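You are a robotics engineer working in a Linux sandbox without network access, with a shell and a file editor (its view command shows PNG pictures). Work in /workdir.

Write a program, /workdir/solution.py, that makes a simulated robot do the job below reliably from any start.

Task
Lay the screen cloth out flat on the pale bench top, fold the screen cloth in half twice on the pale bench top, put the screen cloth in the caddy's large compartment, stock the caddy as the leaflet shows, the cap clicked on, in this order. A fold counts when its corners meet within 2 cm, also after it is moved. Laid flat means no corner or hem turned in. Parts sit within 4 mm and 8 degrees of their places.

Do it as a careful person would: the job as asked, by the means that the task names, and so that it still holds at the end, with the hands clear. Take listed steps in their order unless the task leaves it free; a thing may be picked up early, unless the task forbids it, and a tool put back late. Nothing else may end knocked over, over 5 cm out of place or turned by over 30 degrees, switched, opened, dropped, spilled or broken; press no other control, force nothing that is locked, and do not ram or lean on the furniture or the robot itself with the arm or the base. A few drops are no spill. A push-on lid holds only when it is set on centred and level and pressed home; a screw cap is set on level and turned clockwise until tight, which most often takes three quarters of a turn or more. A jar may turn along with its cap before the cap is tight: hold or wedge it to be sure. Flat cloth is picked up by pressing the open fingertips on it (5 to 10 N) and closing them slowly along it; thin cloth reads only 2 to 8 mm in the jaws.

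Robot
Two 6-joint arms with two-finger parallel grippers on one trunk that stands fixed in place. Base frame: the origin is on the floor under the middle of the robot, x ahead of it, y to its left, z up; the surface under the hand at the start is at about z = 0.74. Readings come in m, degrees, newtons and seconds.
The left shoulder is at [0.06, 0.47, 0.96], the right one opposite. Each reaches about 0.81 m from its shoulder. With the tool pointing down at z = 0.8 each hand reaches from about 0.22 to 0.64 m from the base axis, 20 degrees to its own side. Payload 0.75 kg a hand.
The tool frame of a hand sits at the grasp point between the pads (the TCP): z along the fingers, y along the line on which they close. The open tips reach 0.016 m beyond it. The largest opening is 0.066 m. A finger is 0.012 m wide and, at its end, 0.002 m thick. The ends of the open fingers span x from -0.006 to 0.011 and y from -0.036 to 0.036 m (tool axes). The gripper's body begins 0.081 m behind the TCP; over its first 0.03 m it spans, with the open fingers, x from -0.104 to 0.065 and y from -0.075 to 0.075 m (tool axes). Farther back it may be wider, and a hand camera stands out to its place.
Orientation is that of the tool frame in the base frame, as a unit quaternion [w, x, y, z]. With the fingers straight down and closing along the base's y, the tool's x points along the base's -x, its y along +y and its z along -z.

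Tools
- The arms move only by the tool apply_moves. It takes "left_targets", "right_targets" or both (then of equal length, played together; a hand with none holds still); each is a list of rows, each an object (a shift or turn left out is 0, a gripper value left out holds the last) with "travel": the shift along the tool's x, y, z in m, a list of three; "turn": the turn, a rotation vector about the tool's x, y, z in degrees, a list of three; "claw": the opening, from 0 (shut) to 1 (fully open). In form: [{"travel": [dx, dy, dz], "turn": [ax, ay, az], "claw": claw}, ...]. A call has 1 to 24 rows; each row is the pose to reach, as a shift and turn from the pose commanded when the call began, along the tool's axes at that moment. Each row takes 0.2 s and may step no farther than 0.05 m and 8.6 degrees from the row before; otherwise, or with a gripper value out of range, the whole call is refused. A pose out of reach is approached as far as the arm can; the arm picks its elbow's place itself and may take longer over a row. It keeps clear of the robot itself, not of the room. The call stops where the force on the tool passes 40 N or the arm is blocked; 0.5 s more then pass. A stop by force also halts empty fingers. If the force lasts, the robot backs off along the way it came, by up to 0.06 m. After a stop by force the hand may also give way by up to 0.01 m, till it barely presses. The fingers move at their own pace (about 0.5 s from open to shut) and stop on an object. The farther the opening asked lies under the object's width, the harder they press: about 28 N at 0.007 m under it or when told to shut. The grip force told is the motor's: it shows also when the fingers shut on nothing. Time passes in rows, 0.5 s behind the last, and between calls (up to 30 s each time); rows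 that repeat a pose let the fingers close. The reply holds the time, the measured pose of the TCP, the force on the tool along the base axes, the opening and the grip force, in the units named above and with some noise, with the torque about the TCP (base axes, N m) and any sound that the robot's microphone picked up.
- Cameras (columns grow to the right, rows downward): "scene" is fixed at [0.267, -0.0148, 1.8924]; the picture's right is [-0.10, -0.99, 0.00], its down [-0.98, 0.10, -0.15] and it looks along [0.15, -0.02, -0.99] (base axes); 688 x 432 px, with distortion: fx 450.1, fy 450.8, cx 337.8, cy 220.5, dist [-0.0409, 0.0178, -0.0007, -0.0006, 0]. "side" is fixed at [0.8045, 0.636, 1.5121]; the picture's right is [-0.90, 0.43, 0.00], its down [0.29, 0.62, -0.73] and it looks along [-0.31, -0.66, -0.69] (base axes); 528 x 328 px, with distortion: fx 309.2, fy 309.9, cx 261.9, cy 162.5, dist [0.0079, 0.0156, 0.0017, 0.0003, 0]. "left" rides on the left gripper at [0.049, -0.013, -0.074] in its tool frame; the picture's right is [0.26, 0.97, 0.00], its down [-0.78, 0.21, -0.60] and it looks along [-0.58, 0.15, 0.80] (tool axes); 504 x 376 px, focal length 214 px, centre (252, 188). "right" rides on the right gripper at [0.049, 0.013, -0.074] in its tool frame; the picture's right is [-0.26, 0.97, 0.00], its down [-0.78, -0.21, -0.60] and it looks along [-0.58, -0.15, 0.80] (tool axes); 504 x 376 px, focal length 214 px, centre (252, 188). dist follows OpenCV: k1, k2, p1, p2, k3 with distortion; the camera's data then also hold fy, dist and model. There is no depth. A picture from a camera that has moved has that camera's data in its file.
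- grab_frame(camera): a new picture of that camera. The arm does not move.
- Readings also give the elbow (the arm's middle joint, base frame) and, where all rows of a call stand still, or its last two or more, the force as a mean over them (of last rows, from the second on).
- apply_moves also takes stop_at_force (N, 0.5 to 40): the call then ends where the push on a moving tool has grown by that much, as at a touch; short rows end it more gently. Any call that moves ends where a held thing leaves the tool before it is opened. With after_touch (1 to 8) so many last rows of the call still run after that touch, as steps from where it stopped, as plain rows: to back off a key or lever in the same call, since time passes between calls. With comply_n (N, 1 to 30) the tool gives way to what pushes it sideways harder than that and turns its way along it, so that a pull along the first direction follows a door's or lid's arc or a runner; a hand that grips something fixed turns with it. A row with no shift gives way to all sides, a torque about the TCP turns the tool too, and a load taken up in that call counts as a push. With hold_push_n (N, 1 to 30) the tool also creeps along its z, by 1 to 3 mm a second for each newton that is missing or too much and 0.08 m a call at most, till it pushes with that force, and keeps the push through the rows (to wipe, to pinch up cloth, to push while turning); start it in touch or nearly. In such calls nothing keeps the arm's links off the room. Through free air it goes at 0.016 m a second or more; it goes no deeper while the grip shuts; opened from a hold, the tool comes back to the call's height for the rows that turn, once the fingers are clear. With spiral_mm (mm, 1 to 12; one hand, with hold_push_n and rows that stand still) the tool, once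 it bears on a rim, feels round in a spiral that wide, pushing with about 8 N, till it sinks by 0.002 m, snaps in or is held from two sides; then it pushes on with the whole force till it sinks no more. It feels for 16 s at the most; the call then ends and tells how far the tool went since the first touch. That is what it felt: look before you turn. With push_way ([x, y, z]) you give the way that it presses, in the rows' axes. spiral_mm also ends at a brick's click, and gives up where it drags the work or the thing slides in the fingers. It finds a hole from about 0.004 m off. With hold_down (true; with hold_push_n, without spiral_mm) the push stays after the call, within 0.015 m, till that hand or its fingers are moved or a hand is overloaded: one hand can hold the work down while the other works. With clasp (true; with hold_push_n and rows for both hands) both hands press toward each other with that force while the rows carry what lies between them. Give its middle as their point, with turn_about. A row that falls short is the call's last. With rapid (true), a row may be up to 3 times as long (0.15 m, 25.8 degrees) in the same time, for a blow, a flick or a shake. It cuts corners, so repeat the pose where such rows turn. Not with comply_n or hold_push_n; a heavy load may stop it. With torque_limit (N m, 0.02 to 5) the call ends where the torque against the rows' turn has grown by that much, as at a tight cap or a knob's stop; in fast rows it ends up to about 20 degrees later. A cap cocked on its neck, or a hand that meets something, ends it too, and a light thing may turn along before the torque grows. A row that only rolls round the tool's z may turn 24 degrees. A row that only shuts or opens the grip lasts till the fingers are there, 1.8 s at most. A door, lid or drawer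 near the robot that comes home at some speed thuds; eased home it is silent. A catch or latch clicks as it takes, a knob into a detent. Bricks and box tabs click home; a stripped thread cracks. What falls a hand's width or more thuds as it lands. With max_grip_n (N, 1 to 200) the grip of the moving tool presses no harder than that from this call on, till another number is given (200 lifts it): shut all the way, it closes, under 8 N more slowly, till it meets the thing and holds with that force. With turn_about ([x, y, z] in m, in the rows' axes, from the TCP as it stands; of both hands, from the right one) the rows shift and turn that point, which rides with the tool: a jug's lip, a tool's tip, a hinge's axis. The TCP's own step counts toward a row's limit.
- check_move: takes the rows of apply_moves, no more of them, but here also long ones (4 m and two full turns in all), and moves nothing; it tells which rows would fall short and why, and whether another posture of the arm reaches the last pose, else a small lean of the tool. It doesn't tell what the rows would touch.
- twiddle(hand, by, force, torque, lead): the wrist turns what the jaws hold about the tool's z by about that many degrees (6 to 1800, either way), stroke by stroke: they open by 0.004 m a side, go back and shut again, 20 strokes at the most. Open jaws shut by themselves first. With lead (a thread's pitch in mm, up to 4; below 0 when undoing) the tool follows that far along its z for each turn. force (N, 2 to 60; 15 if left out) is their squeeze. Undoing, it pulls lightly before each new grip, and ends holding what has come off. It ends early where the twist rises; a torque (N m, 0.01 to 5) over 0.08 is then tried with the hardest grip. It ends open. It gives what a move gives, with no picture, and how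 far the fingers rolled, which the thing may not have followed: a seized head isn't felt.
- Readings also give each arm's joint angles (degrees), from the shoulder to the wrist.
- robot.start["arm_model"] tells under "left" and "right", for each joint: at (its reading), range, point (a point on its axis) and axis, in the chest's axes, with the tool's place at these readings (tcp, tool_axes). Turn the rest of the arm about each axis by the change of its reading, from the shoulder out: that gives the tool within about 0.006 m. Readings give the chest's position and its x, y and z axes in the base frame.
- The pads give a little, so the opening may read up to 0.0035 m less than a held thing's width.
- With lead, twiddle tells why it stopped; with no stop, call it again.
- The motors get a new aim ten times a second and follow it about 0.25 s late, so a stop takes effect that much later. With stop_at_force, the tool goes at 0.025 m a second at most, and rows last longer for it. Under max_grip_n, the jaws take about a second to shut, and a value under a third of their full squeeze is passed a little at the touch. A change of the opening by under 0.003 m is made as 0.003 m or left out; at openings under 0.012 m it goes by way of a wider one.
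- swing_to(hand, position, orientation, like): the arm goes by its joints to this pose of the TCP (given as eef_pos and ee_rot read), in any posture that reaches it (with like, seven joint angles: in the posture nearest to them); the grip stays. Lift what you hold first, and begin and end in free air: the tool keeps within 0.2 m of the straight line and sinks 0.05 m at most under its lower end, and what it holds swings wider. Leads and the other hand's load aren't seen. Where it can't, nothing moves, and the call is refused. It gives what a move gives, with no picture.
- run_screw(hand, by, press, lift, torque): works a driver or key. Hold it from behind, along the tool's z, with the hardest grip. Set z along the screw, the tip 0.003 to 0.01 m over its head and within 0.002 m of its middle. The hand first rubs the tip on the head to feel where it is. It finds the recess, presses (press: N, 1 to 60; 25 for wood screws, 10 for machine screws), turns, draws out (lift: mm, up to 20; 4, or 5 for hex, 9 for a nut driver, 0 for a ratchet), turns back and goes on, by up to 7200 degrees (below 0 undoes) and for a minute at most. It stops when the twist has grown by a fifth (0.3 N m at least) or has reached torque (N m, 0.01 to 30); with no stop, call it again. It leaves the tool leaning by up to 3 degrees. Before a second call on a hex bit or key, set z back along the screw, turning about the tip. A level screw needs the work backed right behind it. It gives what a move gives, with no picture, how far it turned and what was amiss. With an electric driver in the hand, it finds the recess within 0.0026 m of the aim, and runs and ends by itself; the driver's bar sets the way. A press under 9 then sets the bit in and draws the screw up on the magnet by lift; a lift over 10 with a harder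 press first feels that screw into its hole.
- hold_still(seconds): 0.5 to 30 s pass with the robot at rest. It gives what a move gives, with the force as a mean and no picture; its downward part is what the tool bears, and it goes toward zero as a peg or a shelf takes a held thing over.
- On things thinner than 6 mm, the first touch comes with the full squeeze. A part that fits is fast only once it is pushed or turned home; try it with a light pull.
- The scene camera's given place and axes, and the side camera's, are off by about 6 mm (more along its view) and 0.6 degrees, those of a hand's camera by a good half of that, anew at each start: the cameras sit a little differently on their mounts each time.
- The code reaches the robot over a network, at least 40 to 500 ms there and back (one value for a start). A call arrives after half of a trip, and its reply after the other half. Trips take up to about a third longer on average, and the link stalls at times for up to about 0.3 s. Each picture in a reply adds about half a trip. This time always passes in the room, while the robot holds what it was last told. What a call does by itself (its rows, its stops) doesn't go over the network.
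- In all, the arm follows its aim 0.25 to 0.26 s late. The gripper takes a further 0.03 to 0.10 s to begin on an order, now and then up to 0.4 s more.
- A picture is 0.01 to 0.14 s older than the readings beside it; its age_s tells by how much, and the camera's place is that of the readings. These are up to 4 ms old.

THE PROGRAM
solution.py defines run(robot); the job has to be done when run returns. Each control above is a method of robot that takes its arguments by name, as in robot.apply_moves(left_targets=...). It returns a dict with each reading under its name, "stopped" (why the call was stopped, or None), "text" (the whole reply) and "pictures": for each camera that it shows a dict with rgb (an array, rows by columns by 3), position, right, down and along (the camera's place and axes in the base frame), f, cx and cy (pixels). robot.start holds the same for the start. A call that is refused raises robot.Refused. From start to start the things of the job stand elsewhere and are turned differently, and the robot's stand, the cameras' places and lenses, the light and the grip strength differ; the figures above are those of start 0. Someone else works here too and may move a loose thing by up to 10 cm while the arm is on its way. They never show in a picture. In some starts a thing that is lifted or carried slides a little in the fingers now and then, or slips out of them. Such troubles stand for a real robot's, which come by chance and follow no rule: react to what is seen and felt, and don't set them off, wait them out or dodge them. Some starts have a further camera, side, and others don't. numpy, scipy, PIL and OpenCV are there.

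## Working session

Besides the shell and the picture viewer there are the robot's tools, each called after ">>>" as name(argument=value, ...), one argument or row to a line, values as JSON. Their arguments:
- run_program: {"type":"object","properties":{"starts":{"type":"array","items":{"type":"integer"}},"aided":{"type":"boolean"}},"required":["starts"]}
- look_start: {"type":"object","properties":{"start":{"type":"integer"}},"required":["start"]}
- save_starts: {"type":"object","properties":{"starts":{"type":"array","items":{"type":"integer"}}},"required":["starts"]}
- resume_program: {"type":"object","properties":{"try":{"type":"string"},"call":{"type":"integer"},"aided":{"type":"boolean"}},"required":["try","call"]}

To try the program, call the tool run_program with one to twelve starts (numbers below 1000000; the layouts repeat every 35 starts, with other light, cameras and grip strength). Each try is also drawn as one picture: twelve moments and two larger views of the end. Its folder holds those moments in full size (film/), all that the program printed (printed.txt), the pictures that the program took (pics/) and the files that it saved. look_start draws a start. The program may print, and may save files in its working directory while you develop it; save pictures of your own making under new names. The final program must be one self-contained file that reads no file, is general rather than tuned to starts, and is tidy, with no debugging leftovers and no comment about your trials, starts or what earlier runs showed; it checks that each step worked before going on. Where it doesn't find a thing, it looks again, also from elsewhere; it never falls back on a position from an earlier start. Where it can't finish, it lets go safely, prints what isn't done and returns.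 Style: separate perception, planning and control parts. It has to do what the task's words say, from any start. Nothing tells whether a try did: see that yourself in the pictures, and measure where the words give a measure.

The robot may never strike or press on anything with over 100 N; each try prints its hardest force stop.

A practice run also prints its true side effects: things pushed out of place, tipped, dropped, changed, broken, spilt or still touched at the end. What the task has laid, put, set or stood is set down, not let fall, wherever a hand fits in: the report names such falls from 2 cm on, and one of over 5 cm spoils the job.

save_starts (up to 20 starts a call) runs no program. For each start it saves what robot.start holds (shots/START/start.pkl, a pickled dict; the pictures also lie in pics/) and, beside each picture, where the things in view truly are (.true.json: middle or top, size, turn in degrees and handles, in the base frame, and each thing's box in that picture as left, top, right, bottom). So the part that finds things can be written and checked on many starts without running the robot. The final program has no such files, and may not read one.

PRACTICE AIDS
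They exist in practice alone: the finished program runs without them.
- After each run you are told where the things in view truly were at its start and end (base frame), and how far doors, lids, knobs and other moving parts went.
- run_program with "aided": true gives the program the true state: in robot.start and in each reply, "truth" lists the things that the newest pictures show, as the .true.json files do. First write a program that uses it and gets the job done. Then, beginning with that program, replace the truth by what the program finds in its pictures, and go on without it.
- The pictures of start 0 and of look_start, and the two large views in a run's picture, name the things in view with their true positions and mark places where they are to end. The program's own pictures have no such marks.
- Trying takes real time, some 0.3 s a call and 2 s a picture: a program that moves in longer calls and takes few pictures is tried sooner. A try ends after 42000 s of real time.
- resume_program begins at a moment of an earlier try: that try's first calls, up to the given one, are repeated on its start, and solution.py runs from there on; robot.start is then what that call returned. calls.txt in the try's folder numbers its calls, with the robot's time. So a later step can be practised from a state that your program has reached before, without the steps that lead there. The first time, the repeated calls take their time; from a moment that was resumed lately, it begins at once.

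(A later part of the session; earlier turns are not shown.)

```bash
cd /workdir; cat src/22_cloth_view.py src/63_cloth_jobs.py src/70_run.py; cat dev/t10.py; cat dev/dbg.py
```

```text
# ======================================================================================
# Perception: the cloth's outline
# ======================================================================================

CLOTH_SIDE = 0.294
CLOTH_Z = BENCH_Z + 0.002


def yellowness(view):
    """How much less blue than the bench top each warm pixel is: 0 on the wood, up to 0.6 on the cloth."""
    if "yellow" not in view.cache:
        tint = tints(view)
        warm = (tint[..., 0] > -0.16) & (tint[..., 0] < 0.24) & (tint[..., 2] > -1.3)
        view.cache["yellow"] = (1 - np.exp(-tint[..., 1])) * warm
    return view.cache["yellow"]


def cloth_mask(view, grid, z=CLOTH_Z):
    """The cloth on a map. Its sheen makes some folds pale, so the border is set by the yellow next to it."""
    yellow = remap(yellowness(view), grid.pixels(view, z))
    pixel = (view.pose.place[2] - z) / view.focal[0] / grid.cell
    rough = yellow > 0.13
    mask = shrink(rough, 2.2 * pixel) | (rough & (yellow > 0.5 * cv2.dilate(yellow, disc(2.5 * pixel))))
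    return grow(shrink(mask, 0.002 / grid.cell), 0.002 / grid.cell), yellow


def polygon_area(points):
    x, y = points.T
    return 0.5 * float(x @ np.roll(y, -1) - y @ np.roll(x, -1))


def resampled(ring, step):
    """Evenly spaced points along a closed line."""
    ring = np.vstack([ring, ring[:1]])
    way = np.r_[0, np.cumsum(length(np.diff(ring, axis=0)))]
    marks = np.linspace(0, way[-1], max(int(way[-1] / step), 8), endpoint=False)
    return np.stack([np.interp(marks, way, ring[:, k]) for k in range(2)], -1)


def crossing(*lines):
    """Where the straight lines through two sets of points meet."""
    normals = np.array([np.linalg.svd(points - points.mean(0))[2][1] for points in lines])
    return np.linalg.lstsq(normals, [normal @ points.mean(0) for normal, points in zip(normals, lines)], rcond=None)[0]


class Outline:
    """The cloth's outline on the bench, anticlockwise."""
    STEP = 0.002

    def __init__(self, points):
        self.points = resampled(points if polygon_area(points) > 0 else points[::-1], self.STEP)
        self.area = polygon_area(self.points)
        self.share = self.area / CLOTH_SIDE ** 2
        moments = cv2.moments(self.points.astype(np.float32) * 1000)
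        self.middle = np.array([moments["m10"], moments["m01"]]) / moments["m00"] / 1000

    def along(self, index, way):
        """The point so far along the outline from the point with that index."""
        return self.points[(index + int(round(way / self.STEP))) % len(self.points)]

    def nearest(self, point):
        return int(length(self.points - point[:2]).argmin())

    def depth(self, points):
        """How far inside the outline each point lies; negative outside."""
        ring = (self.points * 1000).astype(np.float32)
        return np.array([cv2.pointPolygonTest(ring, (float(x), float(y)), True)
                         for x, y in np.atleast_2d(points)[:, :2] * 1000]) / 1000

    def angles(self, span):
        """The inner angle at each point, between the points span before and behind it."""
        index = np.arange(len(self.points))
        back, ahead = self.along(index, -span) - self.points, self.along(index, span) - self.points
        return np.degrees(np.arctan2(ahead[:, 0] * back[:, 1] - ahead[:, 1] * back[:, 0], (back * ahead).sum(1))) % 360

    def tips(self, span=0.03, widest=135):
        """The indices of the outline's sharp points, sharpest first."""
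        angles, reach = self.angles(span), int(span / self.STEP)
        around_each = np.min([np.roll(angles, shift) for shift in range(-reach, reach + 1)], axis=0)
        return sorted(np.flatnonzero((angles <= around_each) & (angles < widest)), key=lambda i: angles[i])

    def outward(self, index, span=0.03):
        """The direction in which the outline points at a tip, or faces on an edge."""
        chord = unit(self.points[index] - self.along(index, -span)) + unit(self.along(index, span) - self.points[index])
        return unit([chord[1], -chord[0]])

    def bulge(self, first, second):
        """How far the outline strays from the straight line between two of its points, on the straighter side."""
        low, high = sorted((first, second))
        along = unit(self.points[high] - self.points[low])
        off = abs((self.points - self.points[low]) @ [-along[1], along[0]])
        return float(min(off[low:high + 1].max(), np.r_[off[high:], off[:low + 1]].max()))

    def corners(self):
        """The indices of the four points that lie farthest into the corners of the smallest box round the outline."""
        angle = cv2.minAreaRect(self.points.astype(np.float32) * 1000)[2]
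        return [int((self.points @ direction(angle + 45 + 90 * k)).argmax()) for k in range(4)]

    def box(self):
        """The width and the length of the smallest box round the outline."""
        return np.sort(cv2.minAreaRect(self.points.astype(np.float32) * 1000)[1]) / 1000

    def spread(self, way):
        """How widely the outline is spread in a direction."""
        return float(np.std(self.points @ way))

    def stretch(self, index, first, last):
        """The points from so far to so far along the outline from the point with that index."""
        return self.points[(index + np.arange(int(first / self.STEP), int(last / self.STEP) + 1)) % len(self.points)]

    def full_corner(self, index, near=0.035, far=0.09):
        """Where the straight stretches of outline before and behind a corner would meet."""
        return crossing(self.stretch(index, -far, -near), self.stretch(index, near, far))

    def frame(self):
        """The corners of the four straight lines through the middles of the sides."""
        corners, count = self.corners(), len(self.points)
        spans = [(after - index) % count * self.STEP for index, after in zip(corners, np.roll(corners, -1))]
        sides = [self.stretch(index, 0.17 * span, 0.83 * span) for index, span in zip(corners, spans)]
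        return np.array([crossing(sides[k - 1], sides[k]) for k in range(4)])

    def weave(self):
        """The ends of five lines from side to side, in each of the two directions of the weave."""
        frame, lines = self.frame(), []
        for a, b, c, d in (frame, np.roll(frame, 1, 0)):
            for ends in np.linspace([a, d], [b, c], 11)[1::2]:
                lines.append(ends + self.depth(ends)[:, None] * unit(ends - ends[::-1]))
        return np.reshape(lines, (2, 5, 2, 2))

    def side_facing(self, way):
        """The middle of the side that faces a direction, and the way in from there."""
        frame = self.frame()
        sides = [((frame[k] + frame[k - 1]) / 2, direction(heading(frame[k] - frame[k - 1]) + 90)) for k in range(4)]
        return min(sides, key=lambda side: side[1] @ way)

    def full_corners(self):
        return np.array([self.full_corner(index) for index in self.corners()])

    def sides(self):
        """The lengths of the sides between those corners, and how far the outline strays from each."""
        corners = self.corners()
        pairs = list(zip(corners, corners[1:] + corners[:1]))
        return np.array([(length(self.points[a] - self.points[b]), self.bulge(a, b)) for a, b in pairs]).T


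def lies_flat(cloth):
    """Whether the outline is that of the whole square, with all its corners and hems out."""
    corners = cloth.full_corners()
    return (cloth.share > 0.93 and length(corners - np.roll(corners, 1, 0)).min() > CLOTH_SIDE - 0.017
            and cloth.depth(corners).min() > -0.0085 and cloth.sides()[1].max() < 0.012)


def lies_folded(cloth, folds):
    """Whether the outline is that of the square folded in half so often; a layer that is out of line widens it."""
    over = cloth.box() - np.array([CLOTH_SIDE / 2, CLOTH_SIDE / folds])
    return (over.max() < 0.014 and over.min() > -0.018 and cloth.share > 0.88 / 2 ** folds
            and cloth.depth(cloth.full_corners()).min() > -0.012)


def see_cloth(view, floor_at, z=CLOTH_Z):
    """The outline of the largest yellow patch on the bench, or None."""
    grid = Grid(np.array([0.1, -0.75]), np.array([0.9, 0.65]), 0.001)
    mask, yellow = cloth_mask(view, grid, z)
    patches = [patch for patch in blobs(mask, smallest=6000)
               if np.percentile(yellow[patch], 90) > 0.25 and (floor_at(grid.xy[patch]) > 0).mean() > 0.6]
    if not patches:
        return None
    ring = max(cv2.findContours(patches[0].astype(np.uint8), cv2.RETR_EXTERNAL, cv2.CHAIN_APPROX_NONE)[0], key=len)
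    return Outline(grid.place(ring[:, 0, ::-1].astype(float)))


# ======================================================================================
# The job: the cloth
# ======================================================================================

def hang_up(rig, bench, grips):
    """Lift the cloth by two pinches and pull it taut. Give the bar's key, the hands' twists and the ways to lay it down:
    it has to trail on the side of the hands on which it lay, or else the hem between them would be turned in."""
    paths, key = raising_bar(rig.errors, bench, grips)
    start, twists = bar_between(grips)
    beyond = (bench.cloth.middle - start[:2]) @ direction(start[3] + 90)
    pinch(rig, grips)
    follow(rig, paths)
    key = stretch(rig, key, twists)
    clog('hang')  #D
    return key, twists, TOWARDS if key[4] < 0.33 and beyond > 0 else AWAY


def needed(plan):
    if plan is None:
        raise Mishap("the hands have no way to do that with the cloth")
    return plan


def stretch_and_lay(rig, bench, grips):
    """Hang the cloth up by two tips and lay it down; give the places where it was let go."""
    key, twists, ways = hang_up(rig, bench, grips)
    hang = 0.26 if abs(key[4] - HEM_GAP) < 0.03 else 0.21 if key[4] > 0.33 else 0.29
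    follow(rig, needed(plan_bar_lay(rig.errors, bench, key, twists, Trail(paying_out(hang), sheet_shape(key[4], hang), ways)))[0])
    log('DID shallow', 'towards' if ways is TOWARDS else 'away', 'gap %.0f' % (1000 * key[4]))  #D
    return release(rig, SIDES)


def lay_smoothly(rig, bench, grips, last_held, turn_over):
    """Hang the cloth up by two pinches well inside a hem, and lay it down so that the flap beyond them falls outwards;
    or lay it down the other way, on its face."""
    hidden = np.clip(CLOTH_SIDE * (1 - bench.cloth.share), 0, 0.05)
    held_before = (cdist([grip.place for grip in grips.values()], last_held) < 0.09).any(1).all()
    flap, hang = TUNE['deep'] - TUNE['opening'] / 2 + (0.6 if held_before else 0.15) * hidden, CLOTH_SIDE - TUNE['deep'] - TUNE['opening'] / 2
    key, twists, ways = hang_up(rig, bench, grips)
    if turn_over:
        trail = Trail(paying_out(hang), sheet_shape(key[4], hang), AWAY if ways is TOWARDS else TOWARDS)
    else:
        steps = np.subtract(paying_out(hang, flap + 0.017) + [(0, flap + 0.008)], [TUNE['back'] * flap, 0])
        trail = Trail([*steps, (0, 0.008)], sheet_shape(key[4], hang + 0.01, flap + 0.05), ways)
    follow(rig, needed(plan_bar_lay(rig.errors, bench, key, twists, trail))[0])
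    log('DID', 'Flip' if turn_over else 'deep', 'towards' if ways is TOWARDS else 'away', 'gap %.0f flap %.0f' % (1000 * key[4], 1000 * flap))  #D
    return release(rig, SIDES)


def hang_and_lay(rig, grips, paths):
    pinch(rig, grips)
    follow(rig, paths)
    log('DID strip')  #D
    return release(rig, list(grips))


def pull_out_pleats(rig, bench):
    """Pull the cloth taut along its slack lines. A line that does not give ends in a hem that is turned in."""
    in_vain = []
    for _ in range(6):
        before = bench.cloth
        if before.share < 0.55 or not (pull := plan_pull(rig.errors, bench, in_vain)):
            return
        draw_along(rig, *pull[1:])
        log('DID pull', mm(pull[0]))  #D
        look_at_cloth(rig, bench)
        along = unit(pull[0][1] - pull[0][0])
        if bench.cloth.spread(along) < before.spread(along) + 0.0006:
            in_vain.append(pull[0])


def stroke_corners(rig, bench):
    """Stroke each corner that falls short by a little outwards."""
    stroked = [bench.cloth.middle]
    while bench.cloth.share > 0.93:
        corners = bench.cloth.full_corners()
        lacks = -bench.cloth.depth(corners)
        corners = corners[(lacks > 0.0065) & (lacks < 0.026) & (cdist(corners, stroked).min(1) > 0.1)]
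        if not len(corners):
            return
        stroked.append(corners[0])
        if plan := plan_stroke(rig.errors, bench, corners[0]):
            stroke(rig, *plan)
            log('DID k', mm(corners[0]))  #D
            look_at_cloth(rig, bench)


def smooth(rig, bench):
    """Mend what can be mended without lifting the cloth."""
    pull_out_pleats(rig, bench)
    slide_clear(rig, bench)
    stroke_corners(rig, bench)


def slide_clear(rig, bench):
    """Draw a cloth that is all but flat off the bench's edge and off the things beside it."""
    for _ in range(2):
        if bench.cloth.share > 0.9 and not lies_clear(bench) and (slide := plan_slide(rig.errors, bench)):
            draw_along(rig, *slide[1:])
            log('DID slide')  #D
            look_at_cloth(rig, bench)


def lies_clear(bench):
    return room_at(bench, bench.cloth.points).min() > 0.001


def look_at_cloth(rig, bench):
    """See how the cloth lies. If it is not on the bench it may cling to a hand: open each over the bench and look again."""
    clear_room(rig, bench)
    for side in SIDES:
        if bench.cloth is None:
            rig.fetch(side, over_work_area(rig.arms[side].errors, bench, SAFE_Z + 0.15), rig.arms[side].opening)
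            rig.move(side, over_work_area(rig.arms[side].errors, bench, BENCH_Z + 0.07))
            rig.grip({side: FULL_OPENING})
            clear_room(rig, bench)
    if bench.cloth is None:
        raise Trouble("the cloth cannot be found")
    csnap(bench.scene, bench, 'f%d' % next(SNAPS))  #D


def spread_once(rig, bench, last_held, tries, turn_over):
    """Lift the cloth and lay it down again, in the best way that it offers; give the places where it was let go."""
    if grips := plan_deep_hold(rig.errors, bench, last_held, tries):
        last_held = lay_smoothly(rig, bench, grips, last_held, turn_over)
        look_at_cloth(rig, bench)
        if not turn_over:
            smooth(rig, bench)
        return last_held
    if grips := plan_two_hands(rig.errors, bench, last_held):
        last_held = stretch_and_lay(rig, bench, grips)
    elif plan := plan_one_hand(rig.errors, bench, last_held, tries):
        last_held = hang_and_lay(rig, *plan)
    else:
        raise Trouble("no hand can get at the cloth")
    look_at_cloth(rig, bench)
    if bench.cloth.share > 0.88 and bench.cloth.depth(bench.cloth.frame()).min() > -0.011:
        smooth(rig, bench)
    return last_held


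def lay_flat(rig, bench, attempts=30):
    """Work on the cloth till it lies flat where the hands can fold it. If it is all but flat twice,
    a corner is tucked under: then it is turned over, so that the corner can be stroked out."""
    last_held, mishaps, near_misses = np.zeros((0, 2)), 0, 0
    if bench.cloth.share > 0.8:
        smooth(rig, bench)
    for _ in range(attempts):
        if lies_flat(bench.cloth) and lies_clear(bench) and plan_first_fold(rig.errors, bench):
            return
        try:
            last_held, mishaps = spread_once(rig, bench, last_held, mishaps, near_misses == 2), 0
            near_misses = near_misses % 2 + (bench.cloth.share > 0.92 and not lies_flat(bench.cloth))
        except Mishap as mishap:
            log('MISHAP', mishap)  #D
            mishaps += 1
            if mishaps > 2:
                last_held = np.array([arm.pose.tip[:2] for arm in rig.arms.values()])
            put_down_anyhow(rig, bench)
            look_at_cloth(rig, bench)
    if not lies_flat(bench.cloth):
        raise Trouble("the cloth could not be laid out flat")


# ======================================================================================
# The job: from start to end
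# ======================================================================================

def still_to_do(bench, done):
    """What is not done, in words."""
    return ([name for name, _, _ in CLOTH_STEPS if name not in done]
            + [f"put the {part.name} in its place" for part in STOCKING_ORDER if not bench or part not in bench.seated])


def wind_down(rig, bench):
    """Set down whatever is still held and take the hands away."""
    try:
        if bench:
            put_down_anyhow(rig, bench)
        rig.stow(*SIDES)
    except Trouble as trouble:
        print(f"The hands could not be taken away: {trouble}.")


def run(robot):
    rig, bench, done = Rig(robot), None, []
    rig = begin(robot)  #D
    try:
        bench = find_bench(rig, get_ready(rig))
        checkpoint(rig, 'ready')  #D
        for part in PARTS:
            search(rig, bench, part)
        put_cloth_away(rig, bench, done)
        stock_caddy(rig, bench)
        look_at_cloth(rig, bench)
        if not lies_in_caddy(bench):
            done.pop()
    except Trouble as trouble:
        log('TROUBLE', traceback.format_exc())  #D
        print(f"Stopped: {trouble}.")
        wind_down(rig, bench)
    left = still_to_do(bench, done)
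    log('END', left, 'real %.0f' % (time.time() - T0))  #D
    print(f"Not done: {'; '.join(left)}." if left else "The job is done.")
import re
class Enough(Exception): pass
FILM+=['creased','both','laid']
ORDER=[None]
def peek(rig):
    rig.robot.grab_frame(camera='right'); return tc()*1000
def trace(rig,tag,order,way,sides=SIDES):
    C=peek(rig)
    tip=np.mean([rig.arms[s].pose.tip for s in sides],0)*1000; b=-direction(way); rt=np.array([b[1],-b[0]]); I=lambda a:np.round(a).astype(int)
    log('TR',tag,'u',I((C[order,:2]-tip[:2])@b),'v',I((C[order,:2]-tip[:2])@rt),'z',I(C[order,2]-740),'tipz %.0f'%(tip[2]-740),'max %.0f'%length(C[:,None]-C[None]).max(),'top %.0f'%(1000*TRUTH['screen cloth']['top_z']-740),'w',[rig.arms[s].width for s in SIDES])
def bar_way(rig): return heading(rig.arms['right'].pose.tip-rig.arms['left'].pose.tip)-90
_follow=follow
def traced(tag,order,sides):
    def f(rig,paths):
        global follow
        follow=_follow; trace(rig,tag+' start',order,bar_way(rig),sides)
        z=[p.tip[2] for p in paths['left']]; k=int(np.argmax(np.array(z)>max(z)-1e-4))+1
        _follow(rig,{s:p[:k]+p[k-1:k]*2 for s,p in paths.items()}); trace(rig,tag+' hang',order,bar_way(rig),sides)
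        if tag=='F2': film(rig,'both',['side'])
        _follow(rig,{s:p[k:] for s,p in paths.items()}); trace(rig,tag+' laid',order,bar_way(rig),sides)
    return f
def f1(rig,bench):
    global follow
    grips=needed(plan_first_fold(rig.errors,bench))[0]; key,tw=bar_between(grips); F=tc()
    r=np.argsort(F[:,:2]@direction(key[3])); f=lambda i:F[i,:2]@direction(key[3]+90); o=sorted(r[:2],key=f)+sorted(r[2:],key=f)   # Lb Lt Rb Rt
    ORDER[0]=[o[3],o[2],o[0],o[1]]; follow=traced('F1',o,SIDES)
    try: fold_once(rig,bench)
    finally: follow=_follow
def f2(rig,bench):
    global follow
    follow=traced('F2',ORDER[0],['right'])
    try: fold_again(rig,bench)
    finally: follow=_follow
def q(k):
    def g(bench):
        layers(bench,ORDER[0]); log('WOULD',OLD[k][2](bench)); return True
    return g
OLD=list(CLOTH_STEPS)
CLOTH_STEPS[1]=(OLD[1][0],f1,OLD[1][2]); CLOTH_STEPS[2]=(OLD[2][0],f2,q(2)); CLOTH_STEPS[3]=(OLD[3][0],OLD[3][1],q(3))
_spread=spread_once
def spread_once(rig,*a):
    if rig.reply['t']>950: raise Enough()
    return _spread(rig,*a)
_handle=handle
def handle(rig,*a):
    if rig.reply['t']>1150: raise Enough()
    return _handle(rig,*a)
def run(robot):
    rig=begin(robot)
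    try:
        bench=find_bench(rig,get_ready(rig)); checkpoint(rig,'ready')
        for part in PARTS: search(rig,bench,part)
        put_cloth_away(rig,bench,[]); stock_caddy(rig,bench); log('ALL STOCKED')
    except Exception: log(traceback.format_exc())
    log('real',time.time()-T0)
import pickle, time, os, traceback
from PIL import Image
np.set_printoptions(precision=4, suppress=True, linewidth=250)
T0=time.time(); NP=[0]; RIG=[None]; TRUTH={}
def mm(a): return np.round(1000*np.asarray(a,float),1).tolist()
def log(*a):
    r=RIG[0]
    with open('log.txt','a') as f: print('[%d t%.0f]'%(r.robot.n,r.reply['t']) if r else '',*a,file=f)
def thing(rig,name): return TRUTH.get(name)
def true_part(rig,part):
    t=TRUTH.get(part.name)
    return 'TRUE(%s foot %.1f tilt %s%s)'%(mm(t['centre'][:2]),1000*t['foot_top_z'][0],t['tilt'],'' if t['n']==rig.robot.n else ' old') if t else 'TRUE?'
def shot(view,tag,pieces=(),k=1):
    im=np.ascontiguousarray(np.clip(view.rgb,0,255).astype(np.uint8))
    for P,c in pieces: cv2.polylines(im,[cv2.convexHull((view.project(P).clip(-2000,2000)*16).astype(np.int32))],True,(255,0,255),1,cv2.LINE_AA,4)
    Image.fromarray(im).save('s%03d_%s.jpg'%(RIG[0].robot.n,tag),quality=92)
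def pack(v): return dict(rgb=np.clip(v.rgb+0.5,0,255).astype(np.uint8),place=v.pose.place,axes=v.pose.axes,focal=v.focal,centre=v.centre,dist=v.distortion,hidden=v.hidden)
def state(rig):
    return dict(scene=(rig.scene_pose.place,rig.scene_pose.axes),arms={s:dict(e=a.errors.values,cmd=(a.command.place,a.command.axes),aim=a.aim,way=a.way,trim=a.trim,opening=a.opening) for s,a in rig.arms.items()})
def load_state(rig,name):
    d=pickle.load(open(name,'rb')); rig.scene_pose=Pose(*d['scene'])
    for s,a in rig.arms.items():
        v=d['arms'][s]; a.errors.values=v['e']; a.command=Pose(*v['cmd']); a.aim=v['aim']; a.way=v['way']; a.trim=v['trim']; a.opening=v['opening']; a.in_step=True
    rig.robot.n=d['n']; return d
class Counted:
    def __init__(s,robot,base=0): s._r=robot; s.n=base; s.start=robot.start; s.Refused=robot.Refused; s.note(robot.start)
    def note(s,r):
        for t in r.get('truth') or []: TRUTH[t['name']]={**t,'n':s.n}
    def __getattr__(s,k):
        f=getattr(s._r,k)
        def g(**kw):
            r=f(**kw); s.n+=1; s.note(r); L=r['text'].split('\n'); i=[j for j,l in enumerate(L) if l.startswith('chest axes')]
            note=[l for l in L[i[0]+1:] if not l.startswith('stops so far')] if i else []
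            if note or r.get('stopped'): log('NOTE',k,' | '.join(note)[:400],'STOPPED',r.get('stopped'),{a:b for a,b in r.items() if 'sound' in a or 'hear' in a})
            return r
        return g
def begin(robot,path=None):
    rig=RIG[0]=Rig(Counted(robot))
    if path: rig.extra=load_state(rig,'/workdir/runs/'+path)
    return rig
def checkpoint(rig,name,**extra):
    rig.take(rig.robot.hold_still(seconds=0.5))
    pickle.dump({**state(rig),'n':rig.robot.n,**extra},open(name+'.pkl','wb')); log('CHECKPOINT',name,'real %.0f'%(time.time()-T0))
def top_view(view,marks=(),lo=(0.2,-0.6),hi=(0.75,0.5),cell=0.0015,outline=None):
    g=Grid(np.array(lo),np.array(hi),cell); im=np.clip(cv2.remap(view.rgb.astype(np.float32),g.pixels(view),None,cv2.INTER_CUBIC),0,255).astype(np.uint8)
    if outline is not None: cv2.polylines(im,[(g.index(outline.points)[:,::-1]*16).astype(np.int32)],True,(0,0,255),1,cv2.LINE_AA,4)
    for k,m in enumerate(marks):
        p=tuple(int(v) for v in g.index(np.array(m))[::-1]); cv2.circle(im,p,3,(255,0,0),1); cv2.putText(im,str(k),(p[0]+4,p[1]-4),0,.4,(255,0,0),1)
    return im
def top(rig,tag,view=None,extra=(),**kw):
    view=view or rig.look('scene'); c=TRUTH.get('screen cloth') or {}
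    Image.fromarray(top_view(view,list(c.get('own_corners',[]))+list(extra),**kw)).save('s%03d_%s_top.jpg'%(rig.robot.n,tag),quality=92)
    return view
def keep(view,tag,h=None):
    rig=RIG[0]; d=dict(view=pack(view),truth={k:v for k,v in TRUTH.items()},n=rig.robot.n)
    if h is not None:
        hand=h.arm.pose; g=h.held.carried(h.grip,hand)
        d.update(part=h.part.name,side=h.side,hand=(hand.place,hand.axes),guess=(g.foot,g.axis),width=h.arm.width,seated=[p.name for p in h.bench.seated],caddy=(h.bench.caddy.middle,h.bench.caddy.yaw))
    pickle.dump(d,open('k%03d_%s.pkl'%(rig.robot.n,tag),'wb'))
def tc():
    t=TRUTH.get('screen cloth'); return np.array(t['own_corners'])
def clog(tag):
    t=TRUTH.get('screen cloth')
    if t: C=tc(); log(tag,'corners',np.round(C*1000).astype(int).tolist(),'gaps',np.round(1000*length(C[:,None]-C[None])[np.triu_indices(4,1)]).astype(int).tolist(),'open',t['lies_open'],'top',t['top_z'],'' if t['n']==RIG[0].robot.n else 'old')
def csnap(scene,bench,tag,extra=()):
    rig=RIG[0]; o=bench.cloth; clog(tag)
    if o is None: return
    l,b=o.sides(); log(tag,'area %.3f'%(o.area/CLOTH_SIDE**2),'sides',mm(l),'bulge',mm(b),'miss',mm(-o.depth(o.full_corners())),'FLAT' if lies_flat(o) else '')
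    top(rig,tag,scene,lo=bench.place(-0.02,1.04),hi=bench.place(0.46,0.08),cell=0.0016)
    pickle.dump(dict(view=pack(scene),outline=o.points,truth=dict(TRUTH),held=np.array(extra),corner=bench.corner,tray=(bench.tray.middle,bench.tray.yaw),caddy=(bench.caddy.middle,bench.caddy.yaw)),open('c%03d_%s.pkl'%(rig.robot.n,tag),'wb'))
FILM=[]
def film(rig,tag,cams):
    if tag in FILM:
        for c in cams:
            try: shot(rig.look(c),tag+'_'+c[0])
            except rig.robot.Refused: pass
        clog(tag)
def rejoin(robot,path,n):
    rig=begin(robot,path); rig.robot.n=n
    for s in SIDES: rig.arms[s].lost_command(); rig.arms[s].opening=rig.arms[s].width; rig.resume(s)
    return rig
SNAPS=itertools.count()
def stage_hook(rig,bench,k): checkpoint(rig,'st%d_%d'%(k,rig.robot.n+1),faces=bench.fold_faces)
def layers(bench,order):
    C=tc()*1000; m,inw=bench.cloth.side_facing(bench.fold_faces); m=m*1000; rt=np.array([inw[1],-inw[0]])
    log('LAYERS u',np.round((C[order,:2]-m)@inw).astype(int),'v',np.round((C[order,:2]-m)@rt).astype(int),'z',np.round(C[order,2]-740).astype(int),'max %.0f'%length(C[:,None]-C[None]).max(),'top',TRUTH['screen cloth']['top_z'],'share %.2f'%(4*bench.cloth.share),mm(bench.cloth.box()))
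def layer_order():
    C=tc(); r=np.argsort(C[:,1]); R=sorted(r[:2],key=lambda i:C[i,2]); L=sorted(r[2:],key=lambda i:C[i,2]); return [R[1],R[0],L[0],L[1]]
```

```bash
cd /workdir; cat src/50_control.py; cat dev/dry.py dev/d11.py dev/a29.py dev/r.sh
```

```text
# ======================================================================================
# Control: soft arms that follow true poses
# ======================================================================================

ROW_TIME, ROWS_PER_CALL = 0.2, 24
ROW_SHIFT, ROW_TURN = 0.048, 8.2


def quaternion(axes):
    x, y, z, w = Rotation.from_matrix(axes).as_quat()
    return [float(w), float(x), float(y), float(z)]


def eased(count):
    """Shares of a way after each of count rows, with a soft start and stop."""
    t = np.arange(1, count + 1) / count
    return t - 0.6 * np.sin(2 * np.pi * t) / (2 * np.pi)


def rows_needed(start, goal, speed):
    turn = np.degrees(length(turn_vector(start.axes.T @ goal.axes)))
    return int(np.ceil(1.6 * max(length(goal.place - start.place) / (speed * ROW_TIME), turn / 7.0, 0.6)))


def straight(start, goal, speed=0.15, count=None):
    """Poses that take the fingertips along a straight line."""
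    turn = turn_vector(start.axes.T @ goal.axes)
    return [Pose.with_tip(start.tip + t * (goal.tip - start.tip), start.axes @ turn_matrix(t * turn))
            for t in eased(count or rows_needed(start, goal, speed))]


def around(side, start, goal, speed=0.2):
    """Poses that take the hand round its shoulder, never twisting the wrist past its stop."""
    def coordinates(pose):
        reach = pose.place - SHOULDER[side]
        axes = rot_z(-heading(reach)) @ pose.axes
        axis = np.cross(-UP, axes[:, 2])
        lean = unit(axis) * np.arctan2(length(axis), -axes[2, 2])
        twist = heading((turn_matrix(-lean) @ axes @ FINGERS_DOWN)[:, 0])
        return np.r_[heading(reach), length(reach[:2]), reach[2], twist, lean]

    def pose_at(c):
        return Pose(SHOULDER[side] + at_height(c[1] * direction(c[0]), c[2]),
                    rot_z(c[0]) @ turn_matrix(c[4:]) @ rot_z(c[3]) @ FINGERS_DOWN)

    first, change = coordinates(start), coordinates(goal) - coordinates(start)
    fine = [pose_at(first + t * change) for t in np.linspace(0, 1, 9)]
    count = int(np.ceil(sum(rows_needed(a, b, speed) - 0.5 for a, b in zip(fine, fine[1:]))))
    return [pose_at(first + t * change) for t in eased(count)]


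class Arm:
    """One arm: its errors, where it was told to be, and where the motors say it is."""

    def __init__(self, side):
        self.side, self.errors = side, ArmErrors(side)
        self.joints = self.command = self.aim = None
        self.way, self.trim = np.ones(6), np.zeros(6)
        self.width = self.opening = FULL_OPENING
        self.force, self.in_step, self.misses = np.zeros(3), False, 0

    def update(self, reply):
        w, x, y, z = reply[self.side + "_ee_rot"]
        read = Pose(np.array(reply[self.side + "_eef_pos"]), Rotation.from_quat([x, y, z, w]).as_matrix())
        self.joints, self.width = inverse(self.side, read), reply[self.side + "_gripper_width"]
        self.force = np.array(reply.get(self.side + "_mean force", reply[self.side + "_contact_force"]))

    @property
    def pose(self):
        return self.errors.true_pose(self.joints)

    @property
    def goal(self):
        return self.errors.true_pose(self.aim)

    def lag(self):
        """By how much each joint stays off its command, from weight and from friction."""
        shoulder, elbow, wrist = gravity_levers(self.aim)
        sag = np.array([0, 3.0 * shoulder, 1.6 * elbow, 0, 1.2 * wrist, 0])
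        friction = np.array([0.13, 0.17 + 1.7 * shoulder, 0.45, 0.08, 0.2, 0.18])
        return sag - friction * self.way + self.trim

    def command_for(self, pose):
        """Take aim at a true pose and give the pose to command for it."""
        aim = self.errors.motor_angles(pose)
        self.way = np.clip(self.way + (aim - self.aim) / 0.08, -1, 1)
        self.aim = aim
        return forward(self.side, aim - self.lag())

    def lost_command(self):
        """After a stop, the commanded pose is the measured one."""
        self.aim, self.way, self.in_step = self.joints.copy(), np.zeros(6), False
        self.command = forward(self.side, self.aim)


class Rig:
    """The robot: moves in true poses, and pictures with true camera poses."""

    def __init__(self, robot):
        self.robot, self.arms = robot, {side: Arm(side) for side in SIDES}
        self.scene_pose, self.reply, self.heard = None, None, ""
        self.take(robot.start)
        for arm in self.arms.values():
            arm.lost_command()

    def take(self, reply):
        self.reply, self.heard = reply, self.heard + str(reply.get("heard") or "")
        for arm in self.arms.values():
            arm.update(reply)
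        return reply

    @property
    def errors(self):
        return {side: arm.errors for side, arm in self.arms.items()}

    def swing(self, side, pose):
        """Go to a pose through free air; this also makes the commanded pose known exactly."""
        arm = self.arms[side]
        for short in (0.0, 0.01, 0.03):
            arm.trim, arm.in_step = np.zeros(6), True
            arm.command = arm.command_for(pose.shifted(short * unit(SHOULDER[side] - pose.place)))
            try:
                if self.take(self.robot.swing_to(hand=side, position=arm.command.place.tolist(),
                                                 orientation=quaternion(arm.command.axes)))["stopped"]:
                    arm.lost_command()
                return
            except self.robot.Refused:
                log('REFUSED swing', side, traceback.format_exc()[-300:])  #D
                arm.lost_command()
        raise Mishap(f"the {side} arm cannot get to its pose")

    def play(self, paths, openings=None, **options):
        """Follow a list of true poses with each hand named; openings gives widths, one or one a row."""
        openings = openings or {}
        count = max([len(path) for path in paths.values()] + [np.size(widths) for widths in openings.values()])
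        padded = lambda items: list(items) + [items[-1]] * (count - len(items))
        sides = [side for side in SIDES if side in paths or side in openings]
        commands = {side: [self.arms[side].command_for(pose) for pose in padded(paths[side])] if side in paths
                    else [self.arms[side].command] * count for side in sides}
        widths = {side: padded(np.atleast_1d(openings[side])) for side in openings}
        steps, last = [], {side: self.arms[side].command for side in sides}
        for i in range(count):
            pieces = max(self.pieces(last[side], commands[side][i]) for side in sides)
            for k in range(1, pieces + 1):
                steps.append({side: (self.between(last[side], commands[side][i], k / pieces),
                                     widths[side][i] if side in widths else None) for side in sides})
            last = {side: commands[side][i] for side in sides}
        size = int(np.ceil(len(steps) / np.ceil(len(steps) / ROWS_PER_CALL)))
        for first in range(0, len(steps), size):
            chunk = steps[first:first + size]
            rows = {side + "_targets": [self.row(self.arms[side], *step[side]) for step in chunk] for side in sides}
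            reply = self.take(self.robot.apply_moves(**rows, **options))
            for side in sides:
                self.arms[side].command, width = chunk[-1][side]
                if width is not None:
                    self.arms[side].opening = width
                if reply["stopped"]:
                    self.arms[side].lost_command()
            if reply["stopped"]:
                break
        return reply

    @staticmethod
    def pieces(start, goal):
        turn = np.degrees(length(turn_vector(start.axes.T @ goal.axes)))
        return int(max(length(goal.place - start.place) / ROW_SHIFT, turn / ROW_TURN)) + 1

    @staticmethod
    def between(start, goal, share):
        return Pose(start.place + share * (goal.place - start.place),
                    start.axes @ turn_matrix(share * turn_vector(start.axes.T @ goal.axes)))

    @staticmethod
    def row(arm, pose, width):
        row = {"travel": arm.command.local(pose.place).tolist(),
               "turn": np.degrees(turn_vector(arm.command.axes.T @ pose.axes)).tolist()}
        if width is not None:
            row["claw"] = float(np.clip(width / FULL_OPENING, 0, 1))
        return row

    def move(self, side, *poses, speed=0.15, opening=None, **options):
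        """Go straight through the poses, one after the other."""
        stations = [self.arms[side].goal, *poses]
        path = [pose for a, b in zip(stations, stations[1:]) for pose in straight(a, b, speed)]
        return self.play({side: path}, None if opening is None else {side: opening}, **options)

    def glide(self, goals, speed=0.15, openings=None, **options):
        """Take each hand named straight to its goal, all in the same time."""
        count = max(rows_needed(self.arms[side].goal, goal, speed) for side, goal in goals.items())
        return self.play({side: straight(self.arms[side].goal, goal, count=count) for side, goal in goals.items()},
                         openings, **options)

    def travel(self, goals, speed=0.25, openings=None):
        """Take each hand named round its shoulder to its goal, clear of the other arm."""
        paths = transit({side: arm.goal for side, arm in self.arms.items()}, goals, speed)
        if paths is None:
            for side in SIDES:
                self.play({side: around(side, self.arms[side].goal, stowed(side), speed)})
            paths = transit({side: arm.goal for side, arm in self.arms.items()}, goals, speed)
        if paths is None:
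            raise Mishap("the arms are in each other's way")
        return self.play(paths, openings)

    def resume(self, side):
        """After a stop or a move that fell short, make the commanded pose known again."""
        self.swing(side, self.arms[side].pose.shifted(UP * 0.01))

    def withdraw(self, side):
        """Draw the hand back along its fingers to a safe height."""
        arm = self.arms[side]
        if arm.pose.tip[2] < SAFE_Z - 0.018:
            self.move(side, drawn_back(arm.goal))
        if not arm.in_step or length(arm.pose.tip - arm.goal.tip) > 0.006:
            self.resume(side)
            if arm.pose.tip[2] < SAFE_Z - 0.018:
                self.move(side, drawn_back(arm.goal))

    def stow(self, *sides):
        for side in sides:
            self.withdraw(side)
        away = [side for side in sides if length(self.arms[side].goal.place - stowed(side).place) > 0.02]
        if away:
            self.travel({side: stowed(side) for side in away}, speed=0.3)

    def fetch(self, side, pose, opening):
        """Bring one empty hand to a pose in free air, with the other out of the way."""
        self.stow(*(other for other in SIDES if other != side))
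        self.withdraw(side)
        self.travel({side: pose}, openings={side: opening})
        self.withdraw(side)

    def settle(self, side, tolerance=0.001, tries=3):
        """In free air, trim the command until the hand is at its goal."""
        arm = self.arms[side]
        for _ in range(tries):
            if length(arm.pose.tip - arm.goal.tip) < tolerance:
                break
            error = arm.aim - arm.joints
            turned = (error * arm.way < 0) & (abs(error) > 0.1)
            arm.trim -= np.where(turned, 0.0, error * (abs(error) > 0.03))
            arm.way = np.where(turned, np.sign(error), arm.way)
            self.play({side: [arm.goal] * 2})

    def ease_down(self, side, pose):
        """Come down to a pose in free air by small steps, trimming the command after each."""
        arm = self.arms[side]
        for height in (0.007, 0.0035, 0.0):
            self.play({side: straight(arm.goal, pose.shifted(UP * height), speed=0.04) + [pose.shifted(UP * height)]})
            arm.trim -= np.clip(0.8 * (arm.aim - arm.joints), -0.4, 0.4)

    def grip(self, openings, rows=3, **options):
        """Take the fingers of each hand named to a width, evenly over some rows."""
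        widths = {side: np.linspace(self.arms[side].width, width, rows + 1)[1:] for side, width in openings.items()}
        return self.play({}, widths, **options)

    def look(self, camera, frames=1):
        pictures = [self.robot.grab_frame(camera=camera)["pictures"][camera] for _ in range(frames)]
        view = View({**pictures[-1], "rgb": np.mean([picture["rgb"] for picture in pictures], axis=0, dtype=np.float32)})
        if camera in SIDES:
            axes = view.pose.axes @ CAMERA_AXES[camera].T
            view.joints = inverse(camera, Pose(view.pose.place - axes @ CAMERA_PLACE[camera], axes))
            arm = self.arms[camera]
            view.pose, view.hidden = arm.errors.camera_pose(view.joints), finger_mask(view, arm.errors.camera_on_hand(), arm.width)
        elif self.scene_pose is not None:
            view.pose = self.scene_pose
        return view
# kinematic stand-in for catching bugs: imports /workdir/solution.py
import sys,os,importlib.util,numpy as np
os.makedirs('/tmp/dry',exist_ok=True); os.chdir('/tmp/dry'); open('log.txt','w').close()
sp=importlib.util.spec_from_file_location('S','/workdir/solution.py'); S=importlib.util.module_from_spec(sp); sys.modules['S']=S; sp.loader.exec_module(S)
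class Fake:
    class Refused(Exception): pass
    def __init__(s):
        s.p={k:S.stowed(k) for k in S.SIDES}; s.w={k:0.066 for k in S.SIDES}; s.t=0; s.C=[[0.28,0.03,0.741],[0.574,0.03,0.741],[0.574,-0.264,0.741],[0.28,-0.264,0.741]]; s.start=s.r()
    def r(s):
        d=dict(t=s.t,stopped=None,text='',truth=[dict(name='screen cloth',own_corners=s.C,top_z=0.75,lies_open=1)])
        for k in S.SIDES:
            p=S.forward(k,S.RIG[0].arms[k].aim) if S.RIG[0] and S.RIG[0].robot._r is s else s.p[k]
            d.update({k+'_eef_pos':p.place.tolist(),k+'_ee_rot':S.quaternion(p.axes),k+'_gripper_width':max(s.w[k],0.0032),k+'_contact_force':[0,0,0]})
        return d
    def apply_moves(s,**kw):
        for k in S.SIDES:
            rows=kw.get(k+'_targets')
            if rows:
                assert len(rows)<=24; n=len(rows)
                for r in rows: s.w[k]=r.get('claw',s.w[k]/0.066)*0.066
        s.t+=0.2*n+0.9; return s.r()
    def swing_to(s,**kw): s.t+=1.5; return s.r()
    def hold_still(s,seconds): s.t+=seconds; return s.r()
    def grab_frame(s,camera):
        p=S.stowed('left'); a=p.axes@S.CAMERA_AXES['left']
        return {**s.r(),'pictures':{camera:dict(rgb=np.zeros((376,504,3),np.uint8),position=p.place,right=a[:,0],down=a[:,1],along=a[:,2],f=214,cx=252,cy=188)}}
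def bench_at(dx=0,dy=0):
    b=S.Bench.__new__(S.Bench); b.corner=np.array([0.25+dx,0.48+dy]); b.tray=S.replace(S.TRAY,middle=np.array([0.33+dx,0.18+dy])); b.caddy=S.replace(S.CADDY,middle=np.array([0.5+dx,-0.435+dy])); b.cloth=None
    b.loose={S.BRUSH:S.resting(S.BRUSH,b.tray.middle,0.744)}; b.seated=[]; b.failed={p:[] for p in S.PARTS}; b.fold_faces=None; return b
def rect(m,way,l,w): return S.Outline(np.array(m)+np.array([[l/2,w/2],[-l/2,w/2],[-l/2,-w/2],[l/2,-w/2]])@S.rot_z(way)[:2,:2].T)
def make():
    S.RIG[0]=None; rig=S.begin(Fake()); rig.scene_pose=S.stowed('left')
    for a in rig.arms.values(): a.in_step=True
    return rig
from dry import *
import traceback,time
rig=make(); b=bench_at(0,0); b.fold_faces=S.direction(152); b.cloth=rect((0.405,-0.094),152,0.147,0.294)
def look(rig,b):
    p=np.mean([rig.arms[k].pose.tip[:2] for k in S.SIDES],0); rig.stow(*S.SIDES); b.cloth=rect(np.array([0.41,-0.1])-0.055*b.fold_faces,S.heading(b.fold_faces),0.145,0.147)
S.look_at_cloth=look
try: S.second(rig,b)
except Exception: S.log(traceback.format_exc())
print(''.join(l[:200] for l in open('log.txt') if not any(k in l for k in (' TR g','pinched','hold','site','CHECK','LAYERS','ridge','WOULD'))))
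from fake import *
import lib,time
lib.mm=mm=lambda a:np.round(1000*np.asarray(a,float)).astype(int).tolist(); lib.log=lambda *a: print('   ',*a) if a[0]!='site' else None
def rect(m,way,l,w): return Outline(np.array(m)+np.array([[l/2,w/2],[-l/2,w/2],[-l/2,-w/2],[l/2,-w/2]])@rot_z(way)[:2,:2].T)
for dx in (-0.05,0,0.05):
  for dy in (-0.05,0,0.05,0.1):
    b=fake_bench(dx,dy); b.cloth=rect((0.43+dx,-0.12+dy),0,0.294,0.294); t=time.time(); P=plan_first_fold(ERR,b); print(dx,dy,P and ([mm(p[-1].tip[:2]) for p in P[1].values()],P[2],[round(float(p[-1].axes[2,1]),2) for p in P[1].values()]))
    if not P: continue
    b.fold_faces=direction(P[2]); b.cloth=rect(np.mean([p[-1].tip[:2] for p in P[1].values()],0)-0.057*b.fold_faces,P[2],0.149,0.296)
    P=plan_second_fold(ERR,b)
    if not P: print('    NO F2'); continue
    b.fold_faces=direction(P[3]); b.cloth=rect(np.mean([p[-1].tip[:2] for p in P[2].values()],0)-0.05*b.fold_faces,P[3],0.147,0.149)
    print('    carry',bool(plan_carry(ERR['right'],b)),'%.1f s'%(time.time()-t))
    if not plan_carry(ERR['right'],b):
        _pc=lib.paths_clear
        def pc(p,s,m):
            q=p['right']; print('    ',q and [(mm(x.tip),round(1000*clearance(hand_balls(x,0.004),s))) for x in q[::3]]); return _pc(p,s,m)
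        lib.paths_clear=pc; plan_carry(ERR['right'],b); lib.paths_clear=_pc
cd /workdir/runs; for r in "$@"; do cat $(printf %03d $r)_start*/log.txt 2>/dev/null | grep -v -E 'site|hold|order|plan|corners|area|pinched|real|rolls' | sed -E 's/^\[[0-9]+ t[0-9]+\] //; s/ +/ /g; s/\[ /[/g; /hang|laid/s/gath o [0-9]+ i [0-9]+ //' | sed -E '/TR g/s/ v .*tipz/ tipz/; /TR g/s/max [0-9]+ //; s/\[0.03[0-9]*, /[/' | cut -c1-170; done
```

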